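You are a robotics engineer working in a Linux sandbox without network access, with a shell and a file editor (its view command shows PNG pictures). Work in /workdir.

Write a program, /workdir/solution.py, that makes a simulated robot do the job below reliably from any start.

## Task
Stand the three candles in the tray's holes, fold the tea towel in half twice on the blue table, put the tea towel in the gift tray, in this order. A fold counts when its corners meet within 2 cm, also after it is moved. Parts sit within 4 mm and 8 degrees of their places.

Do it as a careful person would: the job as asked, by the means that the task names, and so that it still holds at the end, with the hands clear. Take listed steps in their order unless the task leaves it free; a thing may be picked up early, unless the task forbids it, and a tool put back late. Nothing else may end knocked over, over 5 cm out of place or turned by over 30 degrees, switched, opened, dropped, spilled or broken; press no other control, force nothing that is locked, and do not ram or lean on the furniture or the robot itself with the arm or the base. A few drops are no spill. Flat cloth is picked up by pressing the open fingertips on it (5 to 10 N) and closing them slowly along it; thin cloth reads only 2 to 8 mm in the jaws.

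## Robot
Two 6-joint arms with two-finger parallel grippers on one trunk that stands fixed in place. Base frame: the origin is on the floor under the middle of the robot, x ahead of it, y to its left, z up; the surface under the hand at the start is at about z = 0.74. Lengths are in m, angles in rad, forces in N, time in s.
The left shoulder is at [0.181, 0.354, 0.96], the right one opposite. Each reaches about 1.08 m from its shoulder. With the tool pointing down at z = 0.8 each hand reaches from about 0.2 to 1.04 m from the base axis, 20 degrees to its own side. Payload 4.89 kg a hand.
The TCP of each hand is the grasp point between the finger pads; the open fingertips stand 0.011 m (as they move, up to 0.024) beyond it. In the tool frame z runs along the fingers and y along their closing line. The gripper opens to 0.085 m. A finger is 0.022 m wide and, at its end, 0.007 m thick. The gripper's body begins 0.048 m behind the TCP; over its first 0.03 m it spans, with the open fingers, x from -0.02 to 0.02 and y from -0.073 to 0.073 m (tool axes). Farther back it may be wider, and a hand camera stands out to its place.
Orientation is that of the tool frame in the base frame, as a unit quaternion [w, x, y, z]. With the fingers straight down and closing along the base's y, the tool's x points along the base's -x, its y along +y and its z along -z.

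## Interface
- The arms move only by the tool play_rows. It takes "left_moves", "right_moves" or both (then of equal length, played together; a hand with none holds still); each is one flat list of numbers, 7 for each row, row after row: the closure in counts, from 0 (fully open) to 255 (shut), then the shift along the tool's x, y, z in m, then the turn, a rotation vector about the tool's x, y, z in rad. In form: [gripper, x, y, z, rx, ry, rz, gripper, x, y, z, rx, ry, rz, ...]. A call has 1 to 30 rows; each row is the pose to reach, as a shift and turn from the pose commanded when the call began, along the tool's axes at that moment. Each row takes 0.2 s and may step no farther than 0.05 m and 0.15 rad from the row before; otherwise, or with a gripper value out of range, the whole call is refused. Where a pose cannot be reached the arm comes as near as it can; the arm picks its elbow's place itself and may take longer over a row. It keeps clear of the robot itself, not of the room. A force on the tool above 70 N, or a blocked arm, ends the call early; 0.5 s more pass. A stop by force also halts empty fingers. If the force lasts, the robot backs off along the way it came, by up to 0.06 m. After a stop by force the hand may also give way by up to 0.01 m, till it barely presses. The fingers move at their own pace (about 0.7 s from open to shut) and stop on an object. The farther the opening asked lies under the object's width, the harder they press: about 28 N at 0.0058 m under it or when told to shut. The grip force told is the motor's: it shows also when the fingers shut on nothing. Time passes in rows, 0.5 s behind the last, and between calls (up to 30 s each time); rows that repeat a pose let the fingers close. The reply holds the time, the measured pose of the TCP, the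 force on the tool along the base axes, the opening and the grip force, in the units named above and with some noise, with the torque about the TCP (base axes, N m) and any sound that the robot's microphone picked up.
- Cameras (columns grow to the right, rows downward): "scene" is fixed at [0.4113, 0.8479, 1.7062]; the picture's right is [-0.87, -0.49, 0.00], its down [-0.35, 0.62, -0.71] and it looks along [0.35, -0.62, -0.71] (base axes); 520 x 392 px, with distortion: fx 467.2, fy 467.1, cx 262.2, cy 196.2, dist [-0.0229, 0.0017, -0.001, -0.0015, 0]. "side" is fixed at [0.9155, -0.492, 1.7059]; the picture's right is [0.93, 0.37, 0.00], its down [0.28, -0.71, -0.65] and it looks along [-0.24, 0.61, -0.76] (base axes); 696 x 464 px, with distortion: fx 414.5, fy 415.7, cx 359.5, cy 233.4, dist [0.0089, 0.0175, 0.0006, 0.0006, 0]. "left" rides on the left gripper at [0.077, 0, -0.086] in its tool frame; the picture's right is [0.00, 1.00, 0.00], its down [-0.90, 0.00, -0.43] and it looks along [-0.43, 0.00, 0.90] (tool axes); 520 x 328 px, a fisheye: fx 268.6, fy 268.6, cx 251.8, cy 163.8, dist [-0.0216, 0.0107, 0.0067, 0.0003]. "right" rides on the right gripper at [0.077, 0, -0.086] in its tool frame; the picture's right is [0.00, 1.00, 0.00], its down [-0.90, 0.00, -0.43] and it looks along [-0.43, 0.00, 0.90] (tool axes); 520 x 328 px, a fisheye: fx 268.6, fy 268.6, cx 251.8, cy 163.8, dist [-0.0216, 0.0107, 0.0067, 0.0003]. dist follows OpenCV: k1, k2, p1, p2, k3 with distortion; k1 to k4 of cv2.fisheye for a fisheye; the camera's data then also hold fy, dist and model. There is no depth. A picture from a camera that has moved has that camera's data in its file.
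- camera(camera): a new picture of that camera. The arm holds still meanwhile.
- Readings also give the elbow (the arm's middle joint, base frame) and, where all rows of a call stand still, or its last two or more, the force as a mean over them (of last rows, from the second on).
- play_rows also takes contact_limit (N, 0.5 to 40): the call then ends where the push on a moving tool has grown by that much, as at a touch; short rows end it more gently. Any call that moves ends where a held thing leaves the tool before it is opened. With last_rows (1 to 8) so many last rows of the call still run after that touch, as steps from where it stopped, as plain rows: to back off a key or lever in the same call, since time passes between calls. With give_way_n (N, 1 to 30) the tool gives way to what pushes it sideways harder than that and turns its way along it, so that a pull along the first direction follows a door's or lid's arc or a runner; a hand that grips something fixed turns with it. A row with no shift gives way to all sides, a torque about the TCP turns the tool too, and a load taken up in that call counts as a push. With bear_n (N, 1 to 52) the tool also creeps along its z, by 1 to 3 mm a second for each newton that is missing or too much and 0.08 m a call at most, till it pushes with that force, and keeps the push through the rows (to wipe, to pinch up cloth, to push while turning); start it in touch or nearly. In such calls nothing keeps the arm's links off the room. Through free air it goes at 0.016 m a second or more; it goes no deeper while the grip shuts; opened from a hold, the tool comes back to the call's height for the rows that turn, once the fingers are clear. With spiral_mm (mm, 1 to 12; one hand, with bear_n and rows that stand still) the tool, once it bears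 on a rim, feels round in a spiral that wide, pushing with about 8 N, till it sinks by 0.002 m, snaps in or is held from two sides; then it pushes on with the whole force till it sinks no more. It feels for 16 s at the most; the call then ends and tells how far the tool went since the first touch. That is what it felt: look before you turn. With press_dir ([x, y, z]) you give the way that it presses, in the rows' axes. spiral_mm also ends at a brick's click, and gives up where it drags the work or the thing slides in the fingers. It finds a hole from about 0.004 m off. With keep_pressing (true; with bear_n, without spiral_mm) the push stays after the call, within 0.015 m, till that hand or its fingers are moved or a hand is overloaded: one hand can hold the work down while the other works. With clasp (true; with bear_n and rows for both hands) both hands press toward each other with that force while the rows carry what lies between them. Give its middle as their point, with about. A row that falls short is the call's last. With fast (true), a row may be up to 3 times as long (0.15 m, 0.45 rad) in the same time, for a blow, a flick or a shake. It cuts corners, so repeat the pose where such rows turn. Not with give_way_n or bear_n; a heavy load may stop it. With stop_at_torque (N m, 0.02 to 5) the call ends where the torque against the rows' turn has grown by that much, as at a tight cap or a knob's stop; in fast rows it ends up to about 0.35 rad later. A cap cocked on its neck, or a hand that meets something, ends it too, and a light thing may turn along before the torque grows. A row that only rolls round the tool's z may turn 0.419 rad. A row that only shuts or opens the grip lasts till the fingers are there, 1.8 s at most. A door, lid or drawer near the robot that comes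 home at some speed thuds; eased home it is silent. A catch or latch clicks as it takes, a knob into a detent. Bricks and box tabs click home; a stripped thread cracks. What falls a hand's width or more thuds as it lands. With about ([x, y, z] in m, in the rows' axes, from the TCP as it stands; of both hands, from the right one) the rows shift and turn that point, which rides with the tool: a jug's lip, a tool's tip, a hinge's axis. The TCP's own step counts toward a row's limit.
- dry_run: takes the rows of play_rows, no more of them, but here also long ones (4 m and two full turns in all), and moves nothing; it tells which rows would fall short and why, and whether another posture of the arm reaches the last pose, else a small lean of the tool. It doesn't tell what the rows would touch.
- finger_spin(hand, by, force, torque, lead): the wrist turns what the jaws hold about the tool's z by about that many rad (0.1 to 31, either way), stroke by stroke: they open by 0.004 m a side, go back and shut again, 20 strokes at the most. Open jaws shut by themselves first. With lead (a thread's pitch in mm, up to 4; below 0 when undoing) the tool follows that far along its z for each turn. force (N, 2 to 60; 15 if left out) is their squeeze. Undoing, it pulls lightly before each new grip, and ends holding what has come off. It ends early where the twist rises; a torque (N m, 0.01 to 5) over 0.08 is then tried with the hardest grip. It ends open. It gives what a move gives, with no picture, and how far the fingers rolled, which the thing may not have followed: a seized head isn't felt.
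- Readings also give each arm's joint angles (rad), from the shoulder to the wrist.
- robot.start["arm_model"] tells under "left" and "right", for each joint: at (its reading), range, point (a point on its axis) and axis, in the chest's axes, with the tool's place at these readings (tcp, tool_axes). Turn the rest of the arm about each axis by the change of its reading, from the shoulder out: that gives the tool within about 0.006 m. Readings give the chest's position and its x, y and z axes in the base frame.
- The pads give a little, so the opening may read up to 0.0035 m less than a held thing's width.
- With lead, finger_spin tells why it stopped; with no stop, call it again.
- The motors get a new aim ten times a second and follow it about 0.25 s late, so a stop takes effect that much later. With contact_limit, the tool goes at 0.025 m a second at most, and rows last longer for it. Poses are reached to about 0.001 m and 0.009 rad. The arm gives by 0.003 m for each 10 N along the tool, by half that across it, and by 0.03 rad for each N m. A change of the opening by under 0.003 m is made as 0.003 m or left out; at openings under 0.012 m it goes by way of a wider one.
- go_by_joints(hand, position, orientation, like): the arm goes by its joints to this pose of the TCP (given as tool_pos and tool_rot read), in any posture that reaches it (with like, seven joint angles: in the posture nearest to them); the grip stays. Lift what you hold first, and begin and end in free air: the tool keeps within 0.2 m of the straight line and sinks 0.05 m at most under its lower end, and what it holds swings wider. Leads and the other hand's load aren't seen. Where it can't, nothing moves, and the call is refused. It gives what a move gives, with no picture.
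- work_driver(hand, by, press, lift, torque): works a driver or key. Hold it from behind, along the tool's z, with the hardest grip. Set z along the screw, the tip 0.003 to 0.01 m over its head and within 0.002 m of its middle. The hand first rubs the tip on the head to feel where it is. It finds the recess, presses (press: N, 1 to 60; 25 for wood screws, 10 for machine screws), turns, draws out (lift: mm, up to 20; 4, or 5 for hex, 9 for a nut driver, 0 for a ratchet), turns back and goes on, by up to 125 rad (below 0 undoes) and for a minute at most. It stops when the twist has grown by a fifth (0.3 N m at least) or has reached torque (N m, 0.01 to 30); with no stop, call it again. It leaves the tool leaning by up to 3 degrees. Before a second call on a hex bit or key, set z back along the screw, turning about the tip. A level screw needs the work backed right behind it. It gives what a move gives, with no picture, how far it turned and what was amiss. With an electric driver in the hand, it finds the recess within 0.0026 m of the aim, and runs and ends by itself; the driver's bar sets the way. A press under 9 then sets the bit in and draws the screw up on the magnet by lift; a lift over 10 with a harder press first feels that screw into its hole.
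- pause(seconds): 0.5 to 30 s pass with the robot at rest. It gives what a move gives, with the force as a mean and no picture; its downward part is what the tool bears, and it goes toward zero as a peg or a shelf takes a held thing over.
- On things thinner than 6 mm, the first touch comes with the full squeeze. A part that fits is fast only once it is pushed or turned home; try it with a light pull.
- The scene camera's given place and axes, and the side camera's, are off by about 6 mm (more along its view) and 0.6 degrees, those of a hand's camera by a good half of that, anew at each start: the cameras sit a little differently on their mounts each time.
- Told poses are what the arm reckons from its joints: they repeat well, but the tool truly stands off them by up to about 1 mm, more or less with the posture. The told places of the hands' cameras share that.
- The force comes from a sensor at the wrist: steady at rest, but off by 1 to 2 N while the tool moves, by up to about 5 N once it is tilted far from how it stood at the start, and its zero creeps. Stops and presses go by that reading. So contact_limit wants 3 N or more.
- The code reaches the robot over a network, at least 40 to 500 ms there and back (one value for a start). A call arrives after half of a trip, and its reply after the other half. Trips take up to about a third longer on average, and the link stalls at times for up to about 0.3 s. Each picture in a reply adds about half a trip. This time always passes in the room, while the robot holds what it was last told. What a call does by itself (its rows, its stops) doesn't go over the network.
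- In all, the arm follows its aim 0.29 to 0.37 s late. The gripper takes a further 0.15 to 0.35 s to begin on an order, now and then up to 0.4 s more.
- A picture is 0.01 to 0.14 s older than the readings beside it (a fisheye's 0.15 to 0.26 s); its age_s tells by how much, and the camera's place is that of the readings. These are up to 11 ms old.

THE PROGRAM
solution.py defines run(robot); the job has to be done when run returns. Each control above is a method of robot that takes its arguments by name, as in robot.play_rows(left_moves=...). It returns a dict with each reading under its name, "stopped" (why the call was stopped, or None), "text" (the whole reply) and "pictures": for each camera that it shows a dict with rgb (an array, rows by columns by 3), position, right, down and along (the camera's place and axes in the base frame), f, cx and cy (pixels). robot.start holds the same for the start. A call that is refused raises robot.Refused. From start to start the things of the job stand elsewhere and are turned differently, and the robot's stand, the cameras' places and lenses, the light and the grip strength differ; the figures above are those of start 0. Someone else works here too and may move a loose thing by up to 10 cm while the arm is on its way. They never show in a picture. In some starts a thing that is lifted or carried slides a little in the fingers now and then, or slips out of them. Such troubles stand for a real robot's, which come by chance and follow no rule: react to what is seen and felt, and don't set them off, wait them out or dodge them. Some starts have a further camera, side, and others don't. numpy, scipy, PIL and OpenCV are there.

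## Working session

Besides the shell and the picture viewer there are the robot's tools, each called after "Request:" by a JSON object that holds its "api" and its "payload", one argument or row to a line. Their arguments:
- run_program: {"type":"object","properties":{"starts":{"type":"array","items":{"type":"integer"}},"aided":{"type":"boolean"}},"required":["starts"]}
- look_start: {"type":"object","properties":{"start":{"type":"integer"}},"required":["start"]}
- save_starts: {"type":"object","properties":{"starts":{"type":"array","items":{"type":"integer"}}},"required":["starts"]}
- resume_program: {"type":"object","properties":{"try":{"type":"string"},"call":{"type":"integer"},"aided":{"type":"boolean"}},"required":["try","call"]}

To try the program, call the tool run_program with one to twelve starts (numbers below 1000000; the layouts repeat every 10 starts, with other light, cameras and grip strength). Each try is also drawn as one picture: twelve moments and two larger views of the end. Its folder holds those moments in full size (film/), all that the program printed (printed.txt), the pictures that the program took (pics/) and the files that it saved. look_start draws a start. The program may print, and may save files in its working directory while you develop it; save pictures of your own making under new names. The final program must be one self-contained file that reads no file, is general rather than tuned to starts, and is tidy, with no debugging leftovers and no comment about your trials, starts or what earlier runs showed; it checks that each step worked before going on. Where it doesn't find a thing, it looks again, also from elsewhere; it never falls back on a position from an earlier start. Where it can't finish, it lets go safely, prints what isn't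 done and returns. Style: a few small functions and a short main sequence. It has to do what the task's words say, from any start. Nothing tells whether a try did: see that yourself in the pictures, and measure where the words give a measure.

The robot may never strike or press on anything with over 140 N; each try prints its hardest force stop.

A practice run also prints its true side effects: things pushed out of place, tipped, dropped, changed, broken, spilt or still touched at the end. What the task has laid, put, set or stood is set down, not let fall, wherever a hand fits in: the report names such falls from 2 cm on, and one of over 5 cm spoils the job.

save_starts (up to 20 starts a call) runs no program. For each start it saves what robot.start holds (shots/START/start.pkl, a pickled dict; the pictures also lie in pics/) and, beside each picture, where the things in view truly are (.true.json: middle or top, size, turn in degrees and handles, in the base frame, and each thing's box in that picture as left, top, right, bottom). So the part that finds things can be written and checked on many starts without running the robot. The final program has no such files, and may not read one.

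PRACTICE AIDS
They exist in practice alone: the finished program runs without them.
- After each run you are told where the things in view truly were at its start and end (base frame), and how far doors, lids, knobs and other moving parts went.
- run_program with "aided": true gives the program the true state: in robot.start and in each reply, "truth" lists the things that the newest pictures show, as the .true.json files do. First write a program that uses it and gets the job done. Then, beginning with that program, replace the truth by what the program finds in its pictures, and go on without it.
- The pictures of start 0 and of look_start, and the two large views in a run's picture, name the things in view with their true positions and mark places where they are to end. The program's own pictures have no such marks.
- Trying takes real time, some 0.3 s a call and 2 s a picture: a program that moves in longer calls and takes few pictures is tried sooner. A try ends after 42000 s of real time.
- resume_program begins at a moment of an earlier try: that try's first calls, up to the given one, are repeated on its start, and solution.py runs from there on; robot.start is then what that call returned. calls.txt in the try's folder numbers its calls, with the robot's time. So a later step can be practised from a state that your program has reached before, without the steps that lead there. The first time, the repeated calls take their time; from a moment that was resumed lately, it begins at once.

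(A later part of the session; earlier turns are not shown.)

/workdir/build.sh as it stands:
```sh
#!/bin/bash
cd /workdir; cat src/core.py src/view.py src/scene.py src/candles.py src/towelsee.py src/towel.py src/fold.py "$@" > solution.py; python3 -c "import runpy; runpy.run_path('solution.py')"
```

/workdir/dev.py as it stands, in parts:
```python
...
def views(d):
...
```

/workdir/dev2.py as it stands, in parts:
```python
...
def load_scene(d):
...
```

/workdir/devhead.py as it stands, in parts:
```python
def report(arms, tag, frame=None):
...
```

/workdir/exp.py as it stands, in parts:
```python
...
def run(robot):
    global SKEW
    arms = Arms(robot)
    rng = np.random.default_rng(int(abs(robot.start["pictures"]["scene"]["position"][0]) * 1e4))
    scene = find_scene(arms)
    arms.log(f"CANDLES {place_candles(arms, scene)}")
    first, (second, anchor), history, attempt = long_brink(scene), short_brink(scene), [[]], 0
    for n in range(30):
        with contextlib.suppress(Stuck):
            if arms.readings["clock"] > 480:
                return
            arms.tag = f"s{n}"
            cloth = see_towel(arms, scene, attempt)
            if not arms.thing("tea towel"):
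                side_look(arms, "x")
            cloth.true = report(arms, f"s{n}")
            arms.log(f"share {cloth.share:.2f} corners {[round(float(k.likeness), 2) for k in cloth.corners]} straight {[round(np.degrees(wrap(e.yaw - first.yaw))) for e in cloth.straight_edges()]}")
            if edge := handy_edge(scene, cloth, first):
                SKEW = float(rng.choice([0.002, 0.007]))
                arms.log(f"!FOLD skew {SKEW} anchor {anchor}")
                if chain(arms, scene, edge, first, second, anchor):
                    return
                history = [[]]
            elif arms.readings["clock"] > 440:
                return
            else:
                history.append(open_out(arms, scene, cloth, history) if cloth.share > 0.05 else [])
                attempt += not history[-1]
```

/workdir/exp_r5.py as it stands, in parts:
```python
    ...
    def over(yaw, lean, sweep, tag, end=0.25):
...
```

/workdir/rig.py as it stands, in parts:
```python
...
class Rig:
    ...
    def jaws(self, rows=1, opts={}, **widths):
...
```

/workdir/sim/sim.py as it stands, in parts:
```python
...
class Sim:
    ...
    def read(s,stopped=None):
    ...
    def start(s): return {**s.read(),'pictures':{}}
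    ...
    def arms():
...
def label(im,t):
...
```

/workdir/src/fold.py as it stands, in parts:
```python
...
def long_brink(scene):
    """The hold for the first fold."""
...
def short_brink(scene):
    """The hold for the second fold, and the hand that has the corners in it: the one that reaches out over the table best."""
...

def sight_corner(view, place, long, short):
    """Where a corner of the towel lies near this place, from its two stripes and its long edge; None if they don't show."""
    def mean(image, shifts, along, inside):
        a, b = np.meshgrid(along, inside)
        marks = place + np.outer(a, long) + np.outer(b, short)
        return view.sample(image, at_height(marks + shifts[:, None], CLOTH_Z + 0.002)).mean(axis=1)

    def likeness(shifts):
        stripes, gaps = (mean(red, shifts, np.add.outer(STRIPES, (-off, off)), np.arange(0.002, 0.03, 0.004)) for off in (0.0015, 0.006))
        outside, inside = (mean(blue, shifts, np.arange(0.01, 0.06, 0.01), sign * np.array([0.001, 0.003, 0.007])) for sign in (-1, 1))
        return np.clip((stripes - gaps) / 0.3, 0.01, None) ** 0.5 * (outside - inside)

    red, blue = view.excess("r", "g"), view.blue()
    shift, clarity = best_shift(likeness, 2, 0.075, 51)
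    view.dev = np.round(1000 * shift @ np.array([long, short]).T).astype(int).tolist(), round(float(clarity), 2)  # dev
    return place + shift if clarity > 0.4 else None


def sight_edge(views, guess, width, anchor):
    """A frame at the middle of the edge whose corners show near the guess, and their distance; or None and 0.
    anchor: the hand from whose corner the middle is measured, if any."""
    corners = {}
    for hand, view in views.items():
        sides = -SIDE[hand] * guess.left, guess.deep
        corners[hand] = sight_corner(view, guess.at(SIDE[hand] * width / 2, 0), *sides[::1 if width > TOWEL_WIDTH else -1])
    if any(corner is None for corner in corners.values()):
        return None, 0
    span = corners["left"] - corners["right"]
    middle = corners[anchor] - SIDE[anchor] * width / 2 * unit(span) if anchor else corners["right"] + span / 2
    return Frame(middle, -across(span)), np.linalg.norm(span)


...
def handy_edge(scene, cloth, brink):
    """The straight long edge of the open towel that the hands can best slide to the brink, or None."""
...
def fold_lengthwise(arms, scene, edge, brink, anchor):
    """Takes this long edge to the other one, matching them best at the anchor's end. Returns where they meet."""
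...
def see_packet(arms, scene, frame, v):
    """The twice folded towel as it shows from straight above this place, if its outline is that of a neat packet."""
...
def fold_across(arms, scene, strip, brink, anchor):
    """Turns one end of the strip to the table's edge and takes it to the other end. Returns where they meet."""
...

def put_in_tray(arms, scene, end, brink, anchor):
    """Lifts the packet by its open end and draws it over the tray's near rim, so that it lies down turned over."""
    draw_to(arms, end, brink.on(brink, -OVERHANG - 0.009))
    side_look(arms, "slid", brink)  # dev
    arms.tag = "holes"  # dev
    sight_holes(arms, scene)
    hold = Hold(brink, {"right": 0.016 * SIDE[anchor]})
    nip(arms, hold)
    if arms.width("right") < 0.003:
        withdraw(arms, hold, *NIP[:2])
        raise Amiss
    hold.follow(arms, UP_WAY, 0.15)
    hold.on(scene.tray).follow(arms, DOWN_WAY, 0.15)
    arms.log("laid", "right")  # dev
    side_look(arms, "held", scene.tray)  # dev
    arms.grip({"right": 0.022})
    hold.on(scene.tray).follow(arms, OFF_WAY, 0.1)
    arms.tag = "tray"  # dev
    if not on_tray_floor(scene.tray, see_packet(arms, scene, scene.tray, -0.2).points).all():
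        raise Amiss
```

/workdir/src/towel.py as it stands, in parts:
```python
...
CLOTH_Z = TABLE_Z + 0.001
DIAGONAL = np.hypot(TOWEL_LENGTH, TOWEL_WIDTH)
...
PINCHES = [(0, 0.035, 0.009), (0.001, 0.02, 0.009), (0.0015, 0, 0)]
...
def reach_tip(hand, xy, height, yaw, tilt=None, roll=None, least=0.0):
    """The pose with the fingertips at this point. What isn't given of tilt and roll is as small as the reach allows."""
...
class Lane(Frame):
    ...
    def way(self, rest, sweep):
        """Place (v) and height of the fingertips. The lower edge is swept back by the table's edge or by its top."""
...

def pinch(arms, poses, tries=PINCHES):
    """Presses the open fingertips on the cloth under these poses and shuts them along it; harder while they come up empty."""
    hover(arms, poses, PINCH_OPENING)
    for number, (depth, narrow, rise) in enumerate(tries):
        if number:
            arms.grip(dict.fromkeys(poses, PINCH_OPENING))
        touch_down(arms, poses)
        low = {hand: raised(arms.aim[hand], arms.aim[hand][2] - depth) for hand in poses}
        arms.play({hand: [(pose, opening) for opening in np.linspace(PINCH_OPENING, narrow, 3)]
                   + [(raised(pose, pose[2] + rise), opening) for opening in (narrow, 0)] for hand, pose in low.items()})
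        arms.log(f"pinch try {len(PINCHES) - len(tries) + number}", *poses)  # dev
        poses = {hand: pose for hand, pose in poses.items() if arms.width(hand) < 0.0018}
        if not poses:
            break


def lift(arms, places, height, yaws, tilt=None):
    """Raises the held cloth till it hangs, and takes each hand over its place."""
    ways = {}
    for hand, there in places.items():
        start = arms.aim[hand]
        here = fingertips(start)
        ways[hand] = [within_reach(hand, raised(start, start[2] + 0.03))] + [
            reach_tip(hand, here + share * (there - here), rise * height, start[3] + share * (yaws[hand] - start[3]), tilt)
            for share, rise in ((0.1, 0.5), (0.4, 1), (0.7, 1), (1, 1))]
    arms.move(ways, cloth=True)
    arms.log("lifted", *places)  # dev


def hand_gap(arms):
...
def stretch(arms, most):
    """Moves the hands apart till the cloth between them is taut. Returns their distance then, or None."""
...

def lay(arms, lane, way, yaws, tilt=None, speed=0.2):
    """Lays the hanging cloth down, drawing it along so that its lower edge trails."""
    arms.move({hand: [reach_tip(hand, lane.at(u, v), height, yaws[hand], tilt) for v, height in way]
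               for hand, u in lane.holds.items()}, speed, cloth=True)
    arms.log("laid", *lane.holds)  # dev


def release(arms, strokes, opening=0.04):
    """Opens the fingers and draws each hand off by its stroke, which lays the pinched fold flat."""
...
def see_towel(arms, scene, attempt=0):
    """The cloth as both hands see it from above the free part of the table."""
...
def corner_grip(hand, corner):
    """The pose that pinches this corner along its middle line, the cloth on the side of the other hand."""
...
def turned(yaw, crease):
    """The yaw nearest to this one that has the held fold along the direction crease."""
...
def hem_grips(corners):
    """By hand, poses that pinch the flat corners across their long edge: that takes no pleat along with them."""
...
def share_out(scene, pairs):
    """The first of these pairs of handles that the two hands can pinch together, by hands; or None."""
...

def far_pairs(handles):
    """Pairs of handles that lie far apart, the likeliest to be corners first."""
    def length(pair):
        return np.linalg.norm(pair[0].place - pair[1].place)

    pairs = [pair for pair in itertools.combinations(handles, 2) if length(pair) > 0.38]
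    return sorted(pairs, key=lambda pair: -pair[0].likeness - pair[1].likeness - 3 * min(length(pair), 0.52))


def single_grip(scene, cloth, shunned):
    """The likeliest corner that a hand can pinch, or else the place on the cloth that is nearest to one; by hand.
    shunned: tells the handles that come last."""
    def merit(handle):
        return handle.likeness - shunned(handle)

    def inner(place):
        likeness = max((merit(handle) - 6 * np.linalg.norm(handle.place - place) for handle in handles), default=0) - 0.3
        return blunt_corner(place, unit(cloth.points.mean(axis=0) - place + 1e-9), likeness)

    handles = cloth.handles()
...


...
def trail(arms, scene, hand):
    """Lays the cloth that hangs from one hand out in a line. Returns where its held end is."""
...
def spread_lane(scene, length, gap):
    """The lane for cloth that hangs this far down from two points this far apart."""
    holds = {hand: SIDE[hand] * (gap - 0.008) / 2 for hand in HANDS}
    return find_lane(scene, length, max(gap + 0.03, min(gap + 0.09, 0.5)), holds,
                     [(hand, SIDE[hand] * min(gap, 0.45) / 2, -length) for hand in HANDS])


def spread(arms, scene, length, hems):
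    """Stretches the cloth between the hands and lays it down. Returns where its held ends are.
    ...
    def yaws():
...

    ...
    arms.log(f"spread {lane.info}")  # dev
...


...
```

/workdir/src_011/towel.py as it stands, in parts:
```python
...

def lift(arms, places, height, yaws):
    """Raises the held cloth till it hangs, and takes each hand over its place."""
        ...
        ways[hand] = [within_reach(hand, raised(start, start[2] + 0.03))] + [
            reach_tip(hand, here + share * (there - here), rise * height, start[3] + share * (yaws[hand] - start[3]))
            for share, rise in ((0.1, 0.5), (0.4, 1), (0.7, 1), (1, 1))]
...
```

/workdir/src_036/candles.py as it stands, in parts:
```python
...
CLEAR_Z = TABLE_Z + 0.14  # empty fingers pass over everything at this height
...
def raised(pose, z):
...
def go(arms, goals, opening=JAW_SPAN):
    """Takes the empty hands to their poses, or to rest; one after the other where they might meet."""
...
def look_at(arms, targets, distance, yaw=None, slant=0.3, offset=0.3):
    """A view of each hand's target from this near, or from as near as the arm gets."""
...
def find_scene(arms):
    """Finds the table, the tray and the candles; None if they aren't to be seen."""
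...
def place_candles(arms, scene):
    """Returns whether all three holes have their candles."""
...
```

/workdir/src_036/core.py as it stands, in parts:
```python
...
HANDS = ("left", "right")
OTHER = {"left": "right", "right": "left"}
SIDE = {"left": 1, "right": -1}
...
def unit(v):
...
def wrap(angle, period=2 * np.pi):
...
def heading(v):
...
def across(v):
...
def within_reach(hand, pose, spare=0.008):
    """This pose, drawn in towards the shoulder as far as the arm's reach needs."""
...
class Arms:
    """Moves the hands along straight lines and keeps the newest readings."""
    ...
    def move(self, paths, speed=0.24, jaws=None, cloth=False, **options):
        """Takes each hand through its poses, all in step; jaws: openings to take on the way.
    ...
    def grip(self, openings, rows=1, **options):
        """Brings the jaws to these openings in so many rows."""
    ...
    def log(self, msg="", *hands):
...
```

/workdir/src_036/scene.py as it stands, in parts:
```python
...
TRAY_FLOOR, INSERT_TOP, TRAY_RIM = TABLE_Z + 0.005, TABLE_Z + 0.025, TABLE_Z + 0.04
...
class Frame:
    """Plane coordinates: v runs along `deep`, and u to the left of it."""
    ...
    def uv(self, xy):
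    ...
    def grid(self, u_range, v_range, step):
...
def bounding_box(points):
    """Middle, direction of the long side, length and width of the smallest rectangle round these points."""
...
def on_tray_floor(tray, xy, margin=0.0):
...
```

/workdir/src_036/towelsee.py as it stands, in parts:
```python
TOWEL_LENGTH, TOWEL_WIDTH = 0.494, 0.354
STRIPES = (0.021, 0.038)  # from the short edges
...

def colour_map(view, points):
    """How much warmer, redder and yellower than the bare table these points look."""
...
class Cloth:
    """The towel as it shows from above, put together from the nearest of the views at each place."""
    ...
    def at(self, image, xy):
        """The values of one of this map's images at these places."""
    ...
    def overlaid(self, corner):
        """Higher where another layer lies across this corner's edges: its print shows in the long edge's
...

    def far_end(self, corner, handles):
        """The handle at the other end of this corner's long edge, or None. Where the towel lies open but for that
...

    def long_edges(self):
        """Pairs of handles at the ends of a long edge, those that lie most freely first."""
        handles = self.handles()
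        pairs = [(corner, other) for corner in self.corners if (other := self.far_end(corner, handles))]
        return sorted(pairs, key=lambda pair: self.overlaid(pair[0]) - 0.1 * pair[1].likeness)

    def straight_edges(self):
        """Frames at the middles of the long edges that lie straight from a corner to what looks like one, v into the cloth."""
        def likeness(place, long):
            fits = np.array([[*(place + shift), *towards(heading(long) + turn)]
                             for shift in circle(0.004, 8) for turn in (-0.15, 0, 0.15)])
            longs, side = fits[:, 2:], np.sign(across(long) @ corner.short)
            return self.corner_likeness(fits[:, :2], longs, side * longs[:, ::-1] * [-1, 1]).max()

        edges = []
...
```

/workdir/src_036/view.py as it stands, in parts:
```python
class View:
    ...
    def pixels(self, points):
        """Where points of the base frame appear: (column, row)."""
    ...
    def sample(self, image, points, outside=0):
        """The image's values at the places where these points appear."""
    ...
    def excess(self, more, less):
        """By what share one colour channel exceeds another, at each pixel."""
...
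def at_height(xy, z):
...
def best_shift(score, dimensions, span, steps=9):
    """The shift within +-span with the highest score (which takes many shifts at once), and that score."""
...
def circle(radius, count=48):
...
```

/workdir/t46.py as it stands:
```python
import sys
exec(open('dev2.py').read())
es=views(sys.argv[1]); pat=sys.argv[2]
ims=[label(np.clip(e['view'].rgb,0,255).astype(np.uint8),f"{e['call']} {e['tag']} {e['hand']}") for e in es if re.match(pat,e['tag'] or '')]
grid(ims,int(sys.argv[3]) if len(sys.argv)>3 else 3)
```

View /workdir/pics/m.png

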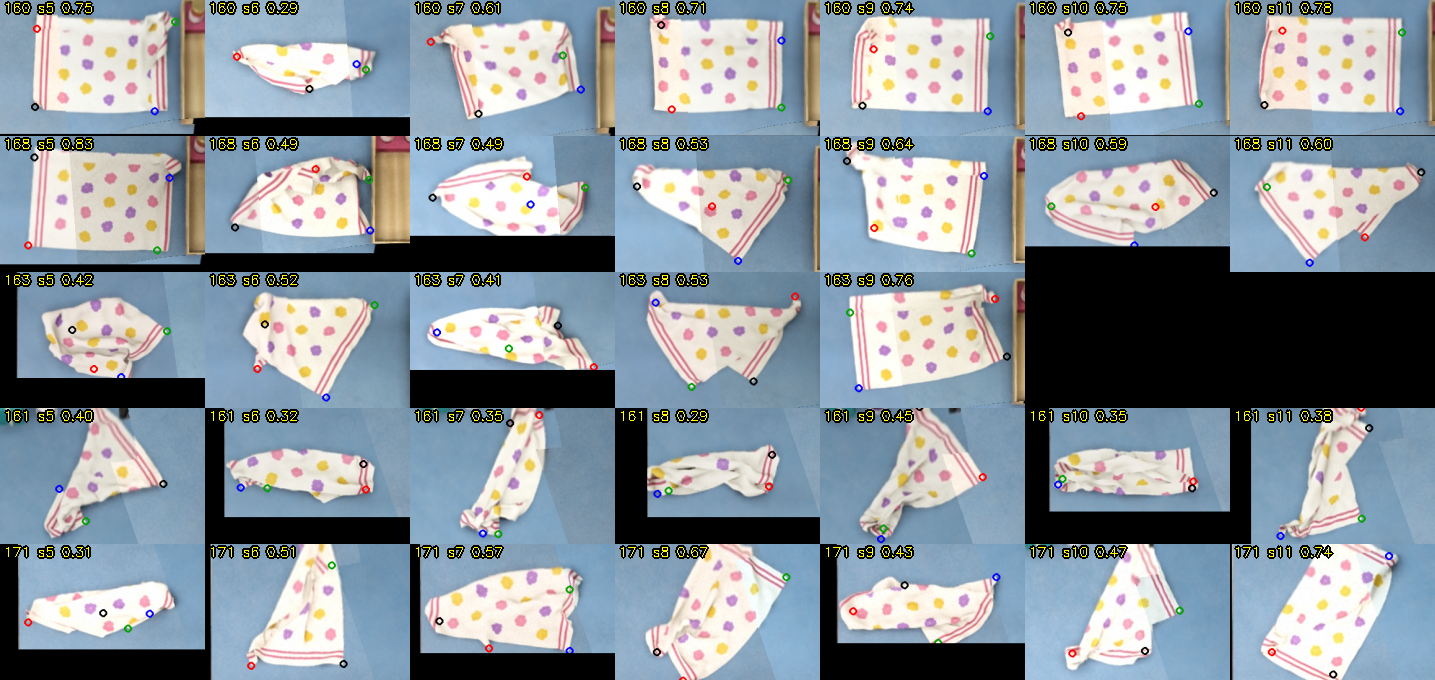

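```bash
cd /workdir && cat > t57.py <<'EOF'
import re,glob,sys,numpy as np,collections
rows=[]
for d in sorted(sum((glob.glob(f'runs/{b}_*') for b in sys.argv[1:]),[])):
    cur=None; share=None; last=None
    for l in open(d+'/log.txt'):
        if m:=re.search(r'\] share ([\d.]+) corners (\[.*?\]) straight (\[.*\])',l):
            share=float(m[1])
            if cur: cur['after']=share; cur['straight']=m[3]!='[]'; rows.append(cur); cur=None
        elif m:=re.search(r'chosen (E?)(.*)',l):
            gs=re.findall(r'([lrLR])\d:([\d.-]+)/(\d+)',m[2]); cur=dict(d=d[5:],kind='E' if m[1] else 'D' if len(gs)==2 else 'S',g=gs,before=share,w=[],taut=None)
        elif cur and (m:=re.search(r'taut ([\d.]+) (\w+)',l)): cur['taut']=float(m[1])
T=collections.defaultdict(list)
for r in rows:
    if r['kind']=='E':
        bad=min(r['g'],key=lambda g:float(g[1]))
        T[('flat' if float(bad[1])>=.7 else 'inside' if bad[0].isupper() else 'outline', r['before']>=.62)].append(r)
for k,R in sorted(T.items()):
    print(k,len(R),'straight',sum(r['straight'] for r in R),[(round(r['taut'] or 0,2),'S' if r['straight'] else r['after']) for r in R])
EOF
python3 t57.py 030 035 036
```

```text
('flat', False) 5 straight 4 [(0.48, 'S'), (0.47, 'S'), (0.47, 0.65), (0.48, 'S'), (0.47, 'S')]
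('flat', True) 4 straight 3 [(0.45, 'S'), (0.43, 0.86), (0.47, 'S'), (0.47, 'S')]
('inside', True) 13 straight 1 [(0.36, 0.49), (0.4, 0.82), (0.42, 'S'), (0.4, 0.82), (0.37, 0.83), (0.33, 0.65), (0.3, 0.4), (0.37, 0.34), (0.33, 0.74), (0.35, 0.75), (0.35, 0.78), (0.38, 0.82), (0.38, 0.49)]
('outline', False) 30 straight 10 [(0.44, 0.51), (0.47, 0.33), (0.36, 'S'), (0.42, 0.81), (0.42, 0.77), (0.43, 0.43), (0.4, 0.51), (0.36, 0.67), (0.4, 0.8), (0.43, 0.5), (0.39, 0.42), (0.39, 'S'), (0.41, 'S'), (0.42, 0.84), (0.4, 0.74), (0.42, 'S'), (0.38, 0.71), (0.44, 'S'), (0.42, 'S'), (0.44, 0.49), (0.41, 'S'), (0.45, 'S'), (0.38, 0.69), (0.42, 0.62), (0.4, 0.75), (0.39, 0.64), (0.4, 0.77), (0.41, 'S'), (0.39, 0.67), (0.38, 'S')]
('outline', True) 7 straight 2 [(0.41, 0.69), (0.42, 'S'), (0.42, 'S'), (0.36, 0.75), (0.36, 0.74), (0.34, 0.69), (0.44, 0.81)]
```

```bash
cd /workdir && python3 - <<'EOF'
p='src/towelsee.py'; s=open(p).read()
old=s[s.index("    def far_end("):s.index("    def straight_edges(")]
s=s.replace(old,'''    def long_edges(self):
        """Pairs of handles at the ends of a long edge: from a flat corner, those that lie most freely first;
        then, if the towel lies nearly open, any that lie along its outline's long side."""
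        handles, pairs = self.handles(), []
        for corner in self.corners:
            end = corner.place + (TOWEL_LENGTH - 0.025) * corner.long
            other = min(handles, key=lambda handle: np.linalg.norm(handle.place - end))
            if np.linalg.norm(other.place - end) < 0.11:
                pairs.append((corner, other))
        pairs.sort(key=lambda pair: self.overlaid(pair[0]) - 0.1 * pair[1].likeness)
        lengthwise = bounding_box(self.points)[1]
        return pairs + [(a, b) for a, b in far_pairs(handles) if self.share > 0.68 and abs(unit(a.place - b.place) @ lengthwise) > 0.97]

''')
t=open('src/towel.py').read()
fp=t[t.index("def far_pairs("):t.index("def single_grip(")]
t=t.replace(fp,'')
s=s.replace("def colour_map(",fp+"def colour_map(")
open(p,'w').write(s)

t=t.replace('''def lay(arms, lane, way, yaws, tilt=None, speed=0.2):
    """Lays the hanging cloth down, drawing it along so that its lower edge trails."""
    arms.move({hand: [reach_tip(hand, lane.at(u, v), height, yaws[hand], tilt) for v, height in way]
               for hand, u in lane.holds.items()}, speed, cloth=True)
''','''def lay(arms, lane, way, yaws, upper=None, lead=0.0):
    """Lays the hanging cloth down, drawing it along so that its lower edge trails. The upper hand keeps higher by the share lead."""
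    arms.move({hand: [reach_tip(hand, lane.at(u, v), height * (1 + lead * (hand == upper)), yaws[hand]) for v, height in way]
               for hand, u in lane.holds.items()}, 0.2, cloth=True)
''')
t=t.replace("def lift(arms, places, height, yaws, tilt=None):","def lift(arms, places, height, yaws):")
t=t.replace("start[3] + share * (yaws[hand] - start[3]), tilt)","start[3] + share * (yaws[hand] - start[3]))")
t=t.replace("max(gap + 0.03, min(gap + 0.09, 0.5))","max(gap + 0.03, 0.5, 0.9 - gap)")
old=t[t.index("def spread(arms"):]
t=t.replace(old,'''def spread(arms, scene, length, hems, upper=None):
    """Stretches the cloth between the hands and lays it down. Returns where its held ends are.
    hems: the hands that hold a fold along the edge; the others hold one across it.
    upper: the hand that is kept higher, so that what is tucked in at the other one drops open."""
    def yaws():
        ahead = heading(-across(lane.left * np.sign(lane.holds["left"])))
        return {hand: turned(arms.aim[hand][3], lane.left) if hand in hems else ahead for hand in HANDS}

    lane, slack, drop = spread_lane(scene, length, 0.44), np.linalg.norm(hand_gap(arms)) - 0.015, 0
    lift(arms, {hand: lane.at(np.sign(u) * slack / 2, -0.22) for hand, u in lane.holds.items()}, 0.38, yaws())
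    if gap := stretch(arms, DIAGONAL - 0.03):
        drop = np.clip(0.9 * (0.48 - gap), 0, min(0.1, gap / 4)) if upper else 0
        lane = spread_lane(scene, length, np.sqrt(gap ** 2 - (1.2 * drop) ** 2))
    arms.log(f"spread {lane.info} drop {drop:.3f}")  # dev
    lay(arms, lane, [(0.05 - length, length + 0.07), *lane.way(0.002, length / 2)], yaws(), upper, drop / length)
    release(arms, {hand: 0.035 * unit(lane.deep + np.sign(u) * lane.left) for hand, u in lane.holds.items()})
    return [lane.at(u, 0) for u in lane.holds.values()]


def open_out(arms, scene, cloth, history):
    """One step towards a flat towel: by a long edge, else by the ends of a trail, else by one corner.
    history: for each step before, where the points were laid that it held; returns those of this step."""
    def held_last(corner):
        return any(np.linalg.norm(corner.place - place) < 0.1 for place in history[-1])

    if cloth.share < 0.05:
        raise Amiss
    stalled = all(len(held) == 2 for held in history[-8 if cloth.share > 0.7 else -5:])
    edges = [pair for pair in cloth.long_edges() if cloth.share > 0.45 and not stalled and not all(map(held_last, pair))]
    by_edge = share_out(scene, edges)
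    by_ends = len(history[-1]) == 1 and share_out(scene, far_pairs(cloth.handles()))
    grips = by_edge or by_ends or single_grip(scene, cloth, held_last)
    if not grips:
        raise Amiss
    hems = hem_grips(by_edge or {})
    arms.log(f"chosen {'E' if by_edge else ''}" + " ".join(f"{h[0].upper() if h in hems else h[0]}{np.linalg.norm(arms.true[:, :2] - k.place, axis=1).argmin()}:{k.likeness:.2f}/{1000 * np.linalg.norm(arms.true[:, :2] - k.place, axis=1).min():.0f}" for h, k in grips.items()))  # dev
    pinch(arms, {hand: hems[hand] if hand in hems else corner_grip(hand, corner) for hand, corner in grips.items()})
    if by_edge:
        return spread(arms, scene, 0.325, hems, max(grips, key=lambda hand: grips[hand].likeness))
    return spread(arms, scene, 0.3, hems) if by_ends else trail(arms, scene, *grips)
''')
t=t.replace("def pinch(arms, poses, tries=PINCHES):","def pinch(arms, poses):").replace("enumerate(tries)","enumerate(PINCHES)").replace("{len(PINCHES) - len(tries) + number}","{number}")
open('src/towel.py','w').write(t)
EOF
cat t55.py; grep -n "press_on\|CORNER_OPENING" src/*.py
```

```text
exec(open('dev2.py').read())
ims=[]
for k in (165,166,167,169):
    d=f'036_start{k}'; sc=load_scene(d)
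    for tag in ('packet','tray'):
        e=[e for e in views(d) if e['tag']==tag][0]; v=e['view']; tc=np.array([x for x in e['truth'] if x['name']=='tea towel'][0]['own_corners'])
        m=tc[:,:2].mean(axis=0); F=Frame(m,sc.table.deep); P=F.grid((-0.07,0.07),(-0.07,0.07),0.0005)[::-1,::-1]
        im=np.clip(v.sample(v.rgb,at_height(P,tc[:,2].mean())),0,255).astype(np.uint8).copy()
        for p in tc:
            q=np.unravel_index(np.linalg.norm(v.pixels(at_height(P,tc[:,2].mean()))-v.pixels(p),axis=-1).argmin(),P.shape[:2]); cv2.circle(im,(int(q[1]),int(q[0])),2,(0,0,255) if p[2]==tc[:,2].max() else (0,0,0),-1)
        ims.append(label(im,f'{k} {tag}'))
grid(ims,4)
```

```bash
cd /workdir && python3 - <<'EOF'
p='src/fold.py'; s=open(p).read()
old=s[s.index("def sight_corner("):s.index("def sight_edge(")]
s=s.replace(old,'''class Patch:
    """The surroundings of a corner of the towel in a view: a runs along its long edge, b along its short one."""

    def __init__(self, view, place, long, short, z):
        self.view, self.place, self.sides, self.z, self.red = view, place, np.array([long, short]), z, view.excess("r", "g")

    def mean(self, image, shifts, a, b):
        """For each shift of the corner, the image's mean at these distances from it."""
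        marks = self.place + np.stack(np.meshgrid(a, b), -1).reshape(-1, 2) @ self.sides
        return self.view.sample(image, at_height(marks + shifts[:, None], self.z)).mean(axis=1)

    def striped(self, shifts, b):
        stripes, gaps = (self.mean(self.red, shifts, np.add.outer(STRIPES, (-off, off)), b) for off in (0.0015, 0.006))
        return (stripes - gaps) / 0.3


def sight_corner(view, place, long, short):
    """Where a corner of the towel lies near this place, from its two stripes and its long edge; None if they don't show."""
    def likeness(shifts):
        outside, inside = (patch.mean(blue, shifts, np.arange(0.01, 0.06, 0.01), sign * np.array([0.001, 0.003, 0.007])) for sign in (-1, 1))
        return np.clip(patch.striped(shifts, np.arange(0.002, 0.03, 0.004)), 0.01, None) ** 0.5 * (outside - inside)

    patch, blue = Patch(view, place, long, short, CLOTH_Z + 0.002), view.blue()
    shift, clarity = best_shift(likeness, 2, 0.075, 51)
    view.dev = np.round(1000 * shift @ np.array([long, short]).T).astype(int).tolist(), round(float(clarity), 2)  # dev
    return place + shift if clarity > 0.4 else None


''')
s=s.replace('''def put_in_tray(''','''def outer_corners(cloth, long, short):
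    """The two places where the outline juts out farthest at the corner that has these sides."""
    return [cloth.points[(cloth.points @ (long + share * short)).argmin()] for share in (0.3, 1 / 0.3)]


def corner_spread(scene, view, long, short):
    """How far apart the corners of the packet in the tray show: the outer two, and the top one, where its stripes end."""
    def likeness(shifts):
        return patch.striped(shifts, np.arange(0.001, 0.016, 0.002)) - 0.6 * patch.striped(shifts, -np.arange(0.001, 0.006, 0.002))

    corners = outer_corners(Cloth(scene, [view]), long, short)
    patch = Patch(view, np.mean(corners, axis=0) + 0.008 * (long + short), long, short, TRAY_FLOOR + 0.01)
    shift, clarity = best_shift(likeness, 2, 0.025, 25)
    view.dev = [np.round(1000 * scene.tray.uv(p)).astype(int).tolist() for p in (*corners, patch.place + shift)], round(float(clarity), 2)  # dev
    return spatial.distance.pdist([*corners, patch.place + shift]).max()


def put_in_tray(''')
open(p,'w').write(s)
EOF
cat > t58.py <<'EOF'
exec(open('dev2.py').read()); exec(open('src/towel.py').read()); exec(open('src/fold.py').read())
import glob
ims=[]
for d in sorted(x[5:] for b in sys.argv[2:] for x in glob.glob(f'runs/{b}_*')):
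    if not os.path.exists(f'runs/{d}/scene.pkl'): continue
    sc=load_scene(d)
    for e in [e for e in views(d) if e['tag']==sys.argv[1]]:
        t=[x for x in e['truth'] or [] if x['name']=='tea towel']
        if not t: continue
        v=e['view']; tc=np.array(t[0]['own_corners']); uv=sc.tray.uv(tc)
        if np.abs(uv[:,1]+0.06).max()>0.06: continue
        side=np.sign(uv[:,0].mean()); long,short=-sc.tray.deep,-side*sc.tray.left
        sp=corner_spread(sc,v,long,short)
        print(d,'est %.0f'%(1000*sp),'true2D %.0f 3D %.0f'%(1000*spatial.distance.pdist(uv).max(),1000*spatial.distance.pdist(tc).max()),v.dev,np.round(1000*np.c_[uv,tc[:,2]-TRAY_FLOOR]).astype(int).tolist(),'cam',np.round(sc.tray.uv(v.position),2),round(v.position[2],2))
        m=tc[:,:2].mean(axis=0); F=Frame(m,sc.tray.deep); P=F.grid((-0.06,0.06),(-0.07,0.05),0.0004)[::-1,::-1]; z=TRAY_FLOOR+0.008
        im=np.clip(v.sample(v.rgb,at_height(P,z)),0,255).astype(np.uint8).copy(); px=v.pixels(at_height(P,z))
        def at(p): q=np.unravel_index(np.linalg.norm(px-v.pixels(p),axis=-1).argmin(),P.shape[:2]); return int(q[1]),int(q[0])
        for p in tc: cv2.circle(im,at(p),2,(0,0,255) if p[2]==tc[:,2].max() else (0,0,0),-1)
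        for k,p in enumerate(v.dev[0]): cv2.circle(im,at(np.r_[sc.tray.at(*np.array(p)/1000),TRAY_FLOOR+(0.01 if k==2 else 0.003)]),5,(255,0,0) if k==2 else (0,160,0),1)
        ims.append(label(im,f'{d[9:]} {1000*sp:.0f}'))
grid(ims,4)
EOF
python3 t58.py tray 034 035 036
```

```text
036_start165 est 13 true2D 20 3D 20 ([[86, -61], [91, -68], [82, -73]], 1.19) [[91, -61, 5], [92, -58, 2], [91, -61, 1], [78, -72, 6]] cam [ 0.01 -0.19] 1.09
036_start166 est 16 true2D 14 3D 14 ([[-78, -59], [-90, -69], [-90, -70]], 0.92) [[-80, -56, 6], [-78, -61, 11], [-88, -67, 8], [-85, -59, 1]] cam [-0.  -0.2] 1.1
036_start167 est 22 true2D 18 3D 19 ([[79, -54], [95, -62], [96, -68]], 0.94) [[94, -62, 11], [87, -55, 4], [79, -52, 4], [90, -57, 6]] cam [ 0.   -0.21] 1.09
036_start169 est 22 true2D 21 3D 23 ([[82, -57], [94, -75], [92, -77]], 0.83) [[82, -58, 1], [90, -75, 12], [91, -64, 3], [83, -55, 3]] cam [ 0.  -0.2] 1.1
```

View /workdir/pics/m.png

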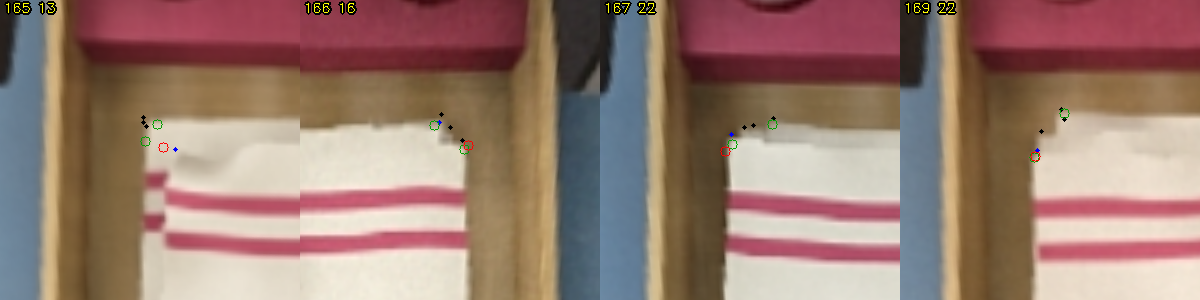

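```bash
cd /workdir && python3 - <<'EOF'
p='src/fold.py'; s=open(p).read()
s=s.replace('''    """Lifts the packet by its open end and draws it over the tray's near rim, so that it lies down turned over."""''',
'''    """Lifts the packet by its open end and draws it over the tray's near rim, so that it lies down turned over.
    Returns how far apart its corners are then."""''')
s=s.replace('''    if not on_tray_floor(scene.tray, see_packet(arms, scene, scene.tray, -0.2).points).all():
        raise Amiss
''','''    packet, sides = see_packet(arms, scene, scene.tray, -0.2), (-scene.tray.deep, -SIDE[anchor] * scene.tray.left)
    if not on_tray_floor(scene.tray, packet.points).all():
        raise Amiss
    arms.tag = "corner"  # dev
    view, = look_at(arms, {"right": at_height(np.mean(outer_corners(packet, *sides), axis=0), TRAY_FLOOR)}, 0.22, scene.tray.yaw, 0.0, 0.1)
    return corner_spread(scene, view, *sides)
''')
s=s.replace("for share in (0.3, 1 / 0.3)]","for share in (0.4, 2.5)]")
open(p,'w').write(s)
EOF
cat > src/main.py <<'EOF'


NEAT = 0.017  # corners that show farther apart than this may be more than 2 cm apart
PATIENCE = 1500  # s: no new step is begun after this
ONE_ROUND = 450  # s: about what it takes to open the towel and fold it anew


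def lay_out(arms, scene, anchor):
    """Lays out what the hands still hold after a step that went amiss. Returns where its held ends are."""
    holding = [hand for hand in (anchor, OTHER[anchor]) if arms.jaws[hand] == 0]
    arms.log(f"LAY OUT {holding}")  # dev
    if len(holding) == 2 and np.linalg.norm(hand_gap(arms)) > 0.3:
        return spread(arms, scene, 0.325, HANDS)
    hand = holding[0]
    arms.grip({OTHER[hand]: 0.04})
    go(arms, {hand: within_reach(hand, raised(arms.aim[hand], max(arms.aim[hand][2], CLEAR_Z)))}, 0)
    return trail(arms, scene, hand)


def pack_towel(arms, scene):
    """Spreads the towel, folds it twice and puts it in the tray; begins again where a check fails.
    Returns what is left undone, if anything."""
    first, (second, anchor), history, misses = long_brink(scene), short_brink(scene), [[]], 0
    while misses < 8 and (arms.readings["clock"] < PATIENCE or 0 in arms.jaws.values()):
        try:
            if 0 in arms.jaws.values():
                history.append(lay_out(arms, scene, anchor))
                continue
            arms.tag = f"s{len(history) - 1}"  # dev
            cloth = see_towel(arms, scene, misses)
            report(arms, arms.tag)  # dev
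            arms.log(f"share {cloth.share:.2f} corners {[round(float(k.likeness), 2) for k in cloth.corners]} straight {[round(np.degrees(wrap(e.yaw - first.yaw))) for e in cloth.straight_edges()]}")  # dev
            if history[-1] and (edge := handy_edge(scene, cloth, first)):
                arms.log(f"!FOLD anchor {anchor}")  # dev
                strip = fold_lengthwise(arms, scene, edge, first, OTHER[anchor])
                packet = fold_across(arms, scene, strip, second, anchor)
                apart = put_in_tray(arms, scene, packet, second, anchor)
                report(arms, f"corner APART {1000 * apart:.0f}", scene.tray)  # dev
                if arms.truth:  # dev
                    raise Amiss  # dev
                if apart < NEAT:
                    return None
                if arms.readings["clock"] > PATIENCE - ONE_ROUND:
                    return f"the tea towel is in the tray, but its corners are about {1000 * apart:.0f} mm apart"
                raise Amiss
            history.append(open_out(arms, scene, cloth, history))
            misses = 0
        except Amiss:
            arms.log("AMISS " + " < ".join(f"{f.name}:{f.lineno}" for f in traceback.extract_tb(sys.exc_info()[2])[:0:-1]))  # dev
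            history.append([])
            misses += 1
    return "the tea towel isn't folded twice and in the tray"


def do_job(arms):
    """Returns what is left undone, if anything."""
    scene = find_scene(arms)
    if scene is None:
        return "everything: the table and the tray weren't found"
    if not place_candles(arms, scene):
        return "the candles aren't all in their holes, so the tea towel wasn't begun"
    arms.log("CANDLES True")  # dev
    return pack_towel(arms, scene)


def run(robot):
    arms, undone = Arms(robot), "an arm couldn't move as it had to"
    global PATIENCE  # dev
    PATIENCE = 680 if arms.truth else PATIENCE  # dev
    with contextlib.suppress(Amiss):
        undone = do_job(arms)
        go(arms, {})
    arms.log(f"END {undone}")  # dev
    print(f"Not done: {undone}." if undone else "Done.")
EOF
tail -12 runs/036_start171/log.txt | cut -c1-260; python3 t46.py 036_start171 'over$|s11$' 2
```

```text
#186 [5416s clk 536.6] pinched 0.06 l:[ 0.892 -0.182  0.765 -0.627  0.555 -0.003] w=0.0031 F=[-4.  -1.3  4.5] r:[ 0.824 -0.541  0.765  1.243  0.007 -0.005] w=0.0116 F=[ 0.2  0.4 11.4]
#187 [5521s clk 542.1] lifted l:[ 0.728 -0.27   1.142  0.392  0.218 -0.547] w=0.0031 F=[-1.  -1.6 -2.9] r:[ 0.864 -0.595  1.139  1.958 -0.055 -0.08 ] w=0.0116 F=[0.1 0.3 0.1]
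#188 [5562s clk 544.3] taut 0.377 True l:[ 0.719 -0.249  1.143  0.389  0.218 -0.551] w=0.0031 F=[-0.5 -4.1 -3.2] r:[ 0.86  -0.61   1.139  1.958 -0.053 -0.079] w=0.0116 F=[-0.2  2.4 -0.3]
#188 [5563s clk 544.3] spread [0.39 0.36] 67 room 0.008 reach -0.001 apart 0.00 edge False
#189 [5653s clk 550.2] laid l:[ 0.908 -0.157  0.771  0.394  0.33  -0.5  ] w=0.0031 F=[-1.6 -1.9 -1.5] r:[ 1.049 -0.509  0.772  1.961 -0.181 -0.351] w=0.0116 F=[-1.3 -0.8  4.2]
#194 [5739s clk 560.1] == s11: [[927, -94, 742], [1034, -539, 746], [877, -579, 741], [736, -182, 743]] open 0.74 top 0.773 pairs [162, 210, 421, 458, 465, 488]
#194 [5739s clk 560.1] share 0.74 corners [0.75] straight [59]
#194 [5739s clk 560.1] !FOLD anchor right
#198 [5847s clk 577.0] slid l:[ 0.824 -0.112  0.764 -2.359 -0.002  0.1  ] w=0.0000 F=[0.7 1.  2.5] r:[ 0.502 -0.434  0.765  0.778  0.004 -0.002] w=0.0000 F=[ 2.1 -0.6  4.8]
#202 [5864s clk 579.8] == over [([-8, -4], 0.15), ([15, -5], 0.64)] span 0.000: [[234, 186, 1], [-224, 190, 6], [-236, 39, 0], [183, -12, 2]] open 0.69 top 0.771 pairs [152, 205, 422, 454, 458, 493]
#202 [5864s clk 579.8] AMISS take_edge:1520 < fold_lengthwise:1599
#203 [5874s clk 585.3] END the tea towel isn't folded twice and in the tray
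```

View /workdir/pics/m.png

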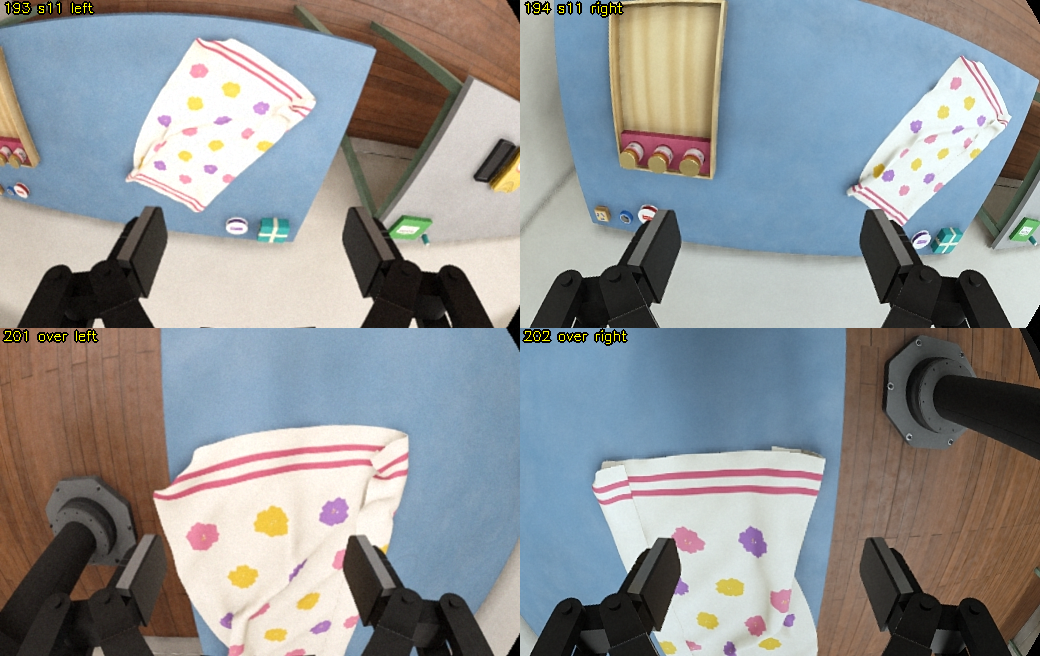

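```bash
cd /workdir; ls; cat build.sh; wc -l src/*.py devhead.py
```

```text
brief.py
build.sh
dev.py
dev2.py
devhead.py
exp.py
exp_013.py
exp_017.py
exp_030.py
exp_m.py
exp_probe.py
exp_r1.py
exp_r10.py
exp_r11.py
exp_r12.py
exp_r13.py
exp_r2.py
exp_r3.py
exp_r4.py
exp_r5.py
exp_r6.py
exp_r7.py
exp_r8.py
exp_r9.py
fold2.py
kin_check.py
lg.sh
mkscenes.py
mock.py
mock2.py
mock3.py
mock4.py
mock5.py
mock6.py
mont.py
old
pics
rig.py
runs
scenes.py
shots
sim
solution.py
src
src_011
src_013
src_017
src_024
src_029
src_030
src_034
src_035
src_036
st.py
stages.py
start0
t1.py
t10.py
t11.py
t12.py
t13.py
t14.py
t15.py
t16.py
t17.py
t18.py
t19.py
t2.py
t20.py
t21.py
t22.py
t23.py
t24.py
t25.py
t26.py
t27.py
t28.py
t29.py
t3.py
t30.py
t31.py
t32.py
t33.py
t34.py
t35.py
t36.py
t37.py
t38.py
t39.py
t4.py
t40.py
t41.py
t42.py
t43.py
t44.py
t45.py
t46.py
t47.py
t48.py
t5.py
t50.py
t51.py
t52.py
t53.py
t54.py
t55.py
t56.py
t57.py
t58.py
t6.py
t7.py
t8.py
t9.py
#!/bin/bash
cd /workdir; cat src/core.py src/view.py src/scene.py src/candles.py src/towelsee.py src/towel.py src/fold.py "$@" > solution.py; python3 -c "import runpy; runpy.run_path('solution.py')"
  334 src/candles.py
  244 src/core.py
  383 src/fold.py
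   74 src/main.py
  180 src/scene.py
  299 src/towel.py
  155 src/towelsee.py
  112 src/view.py
   31 devhead.py
 1812 total
```

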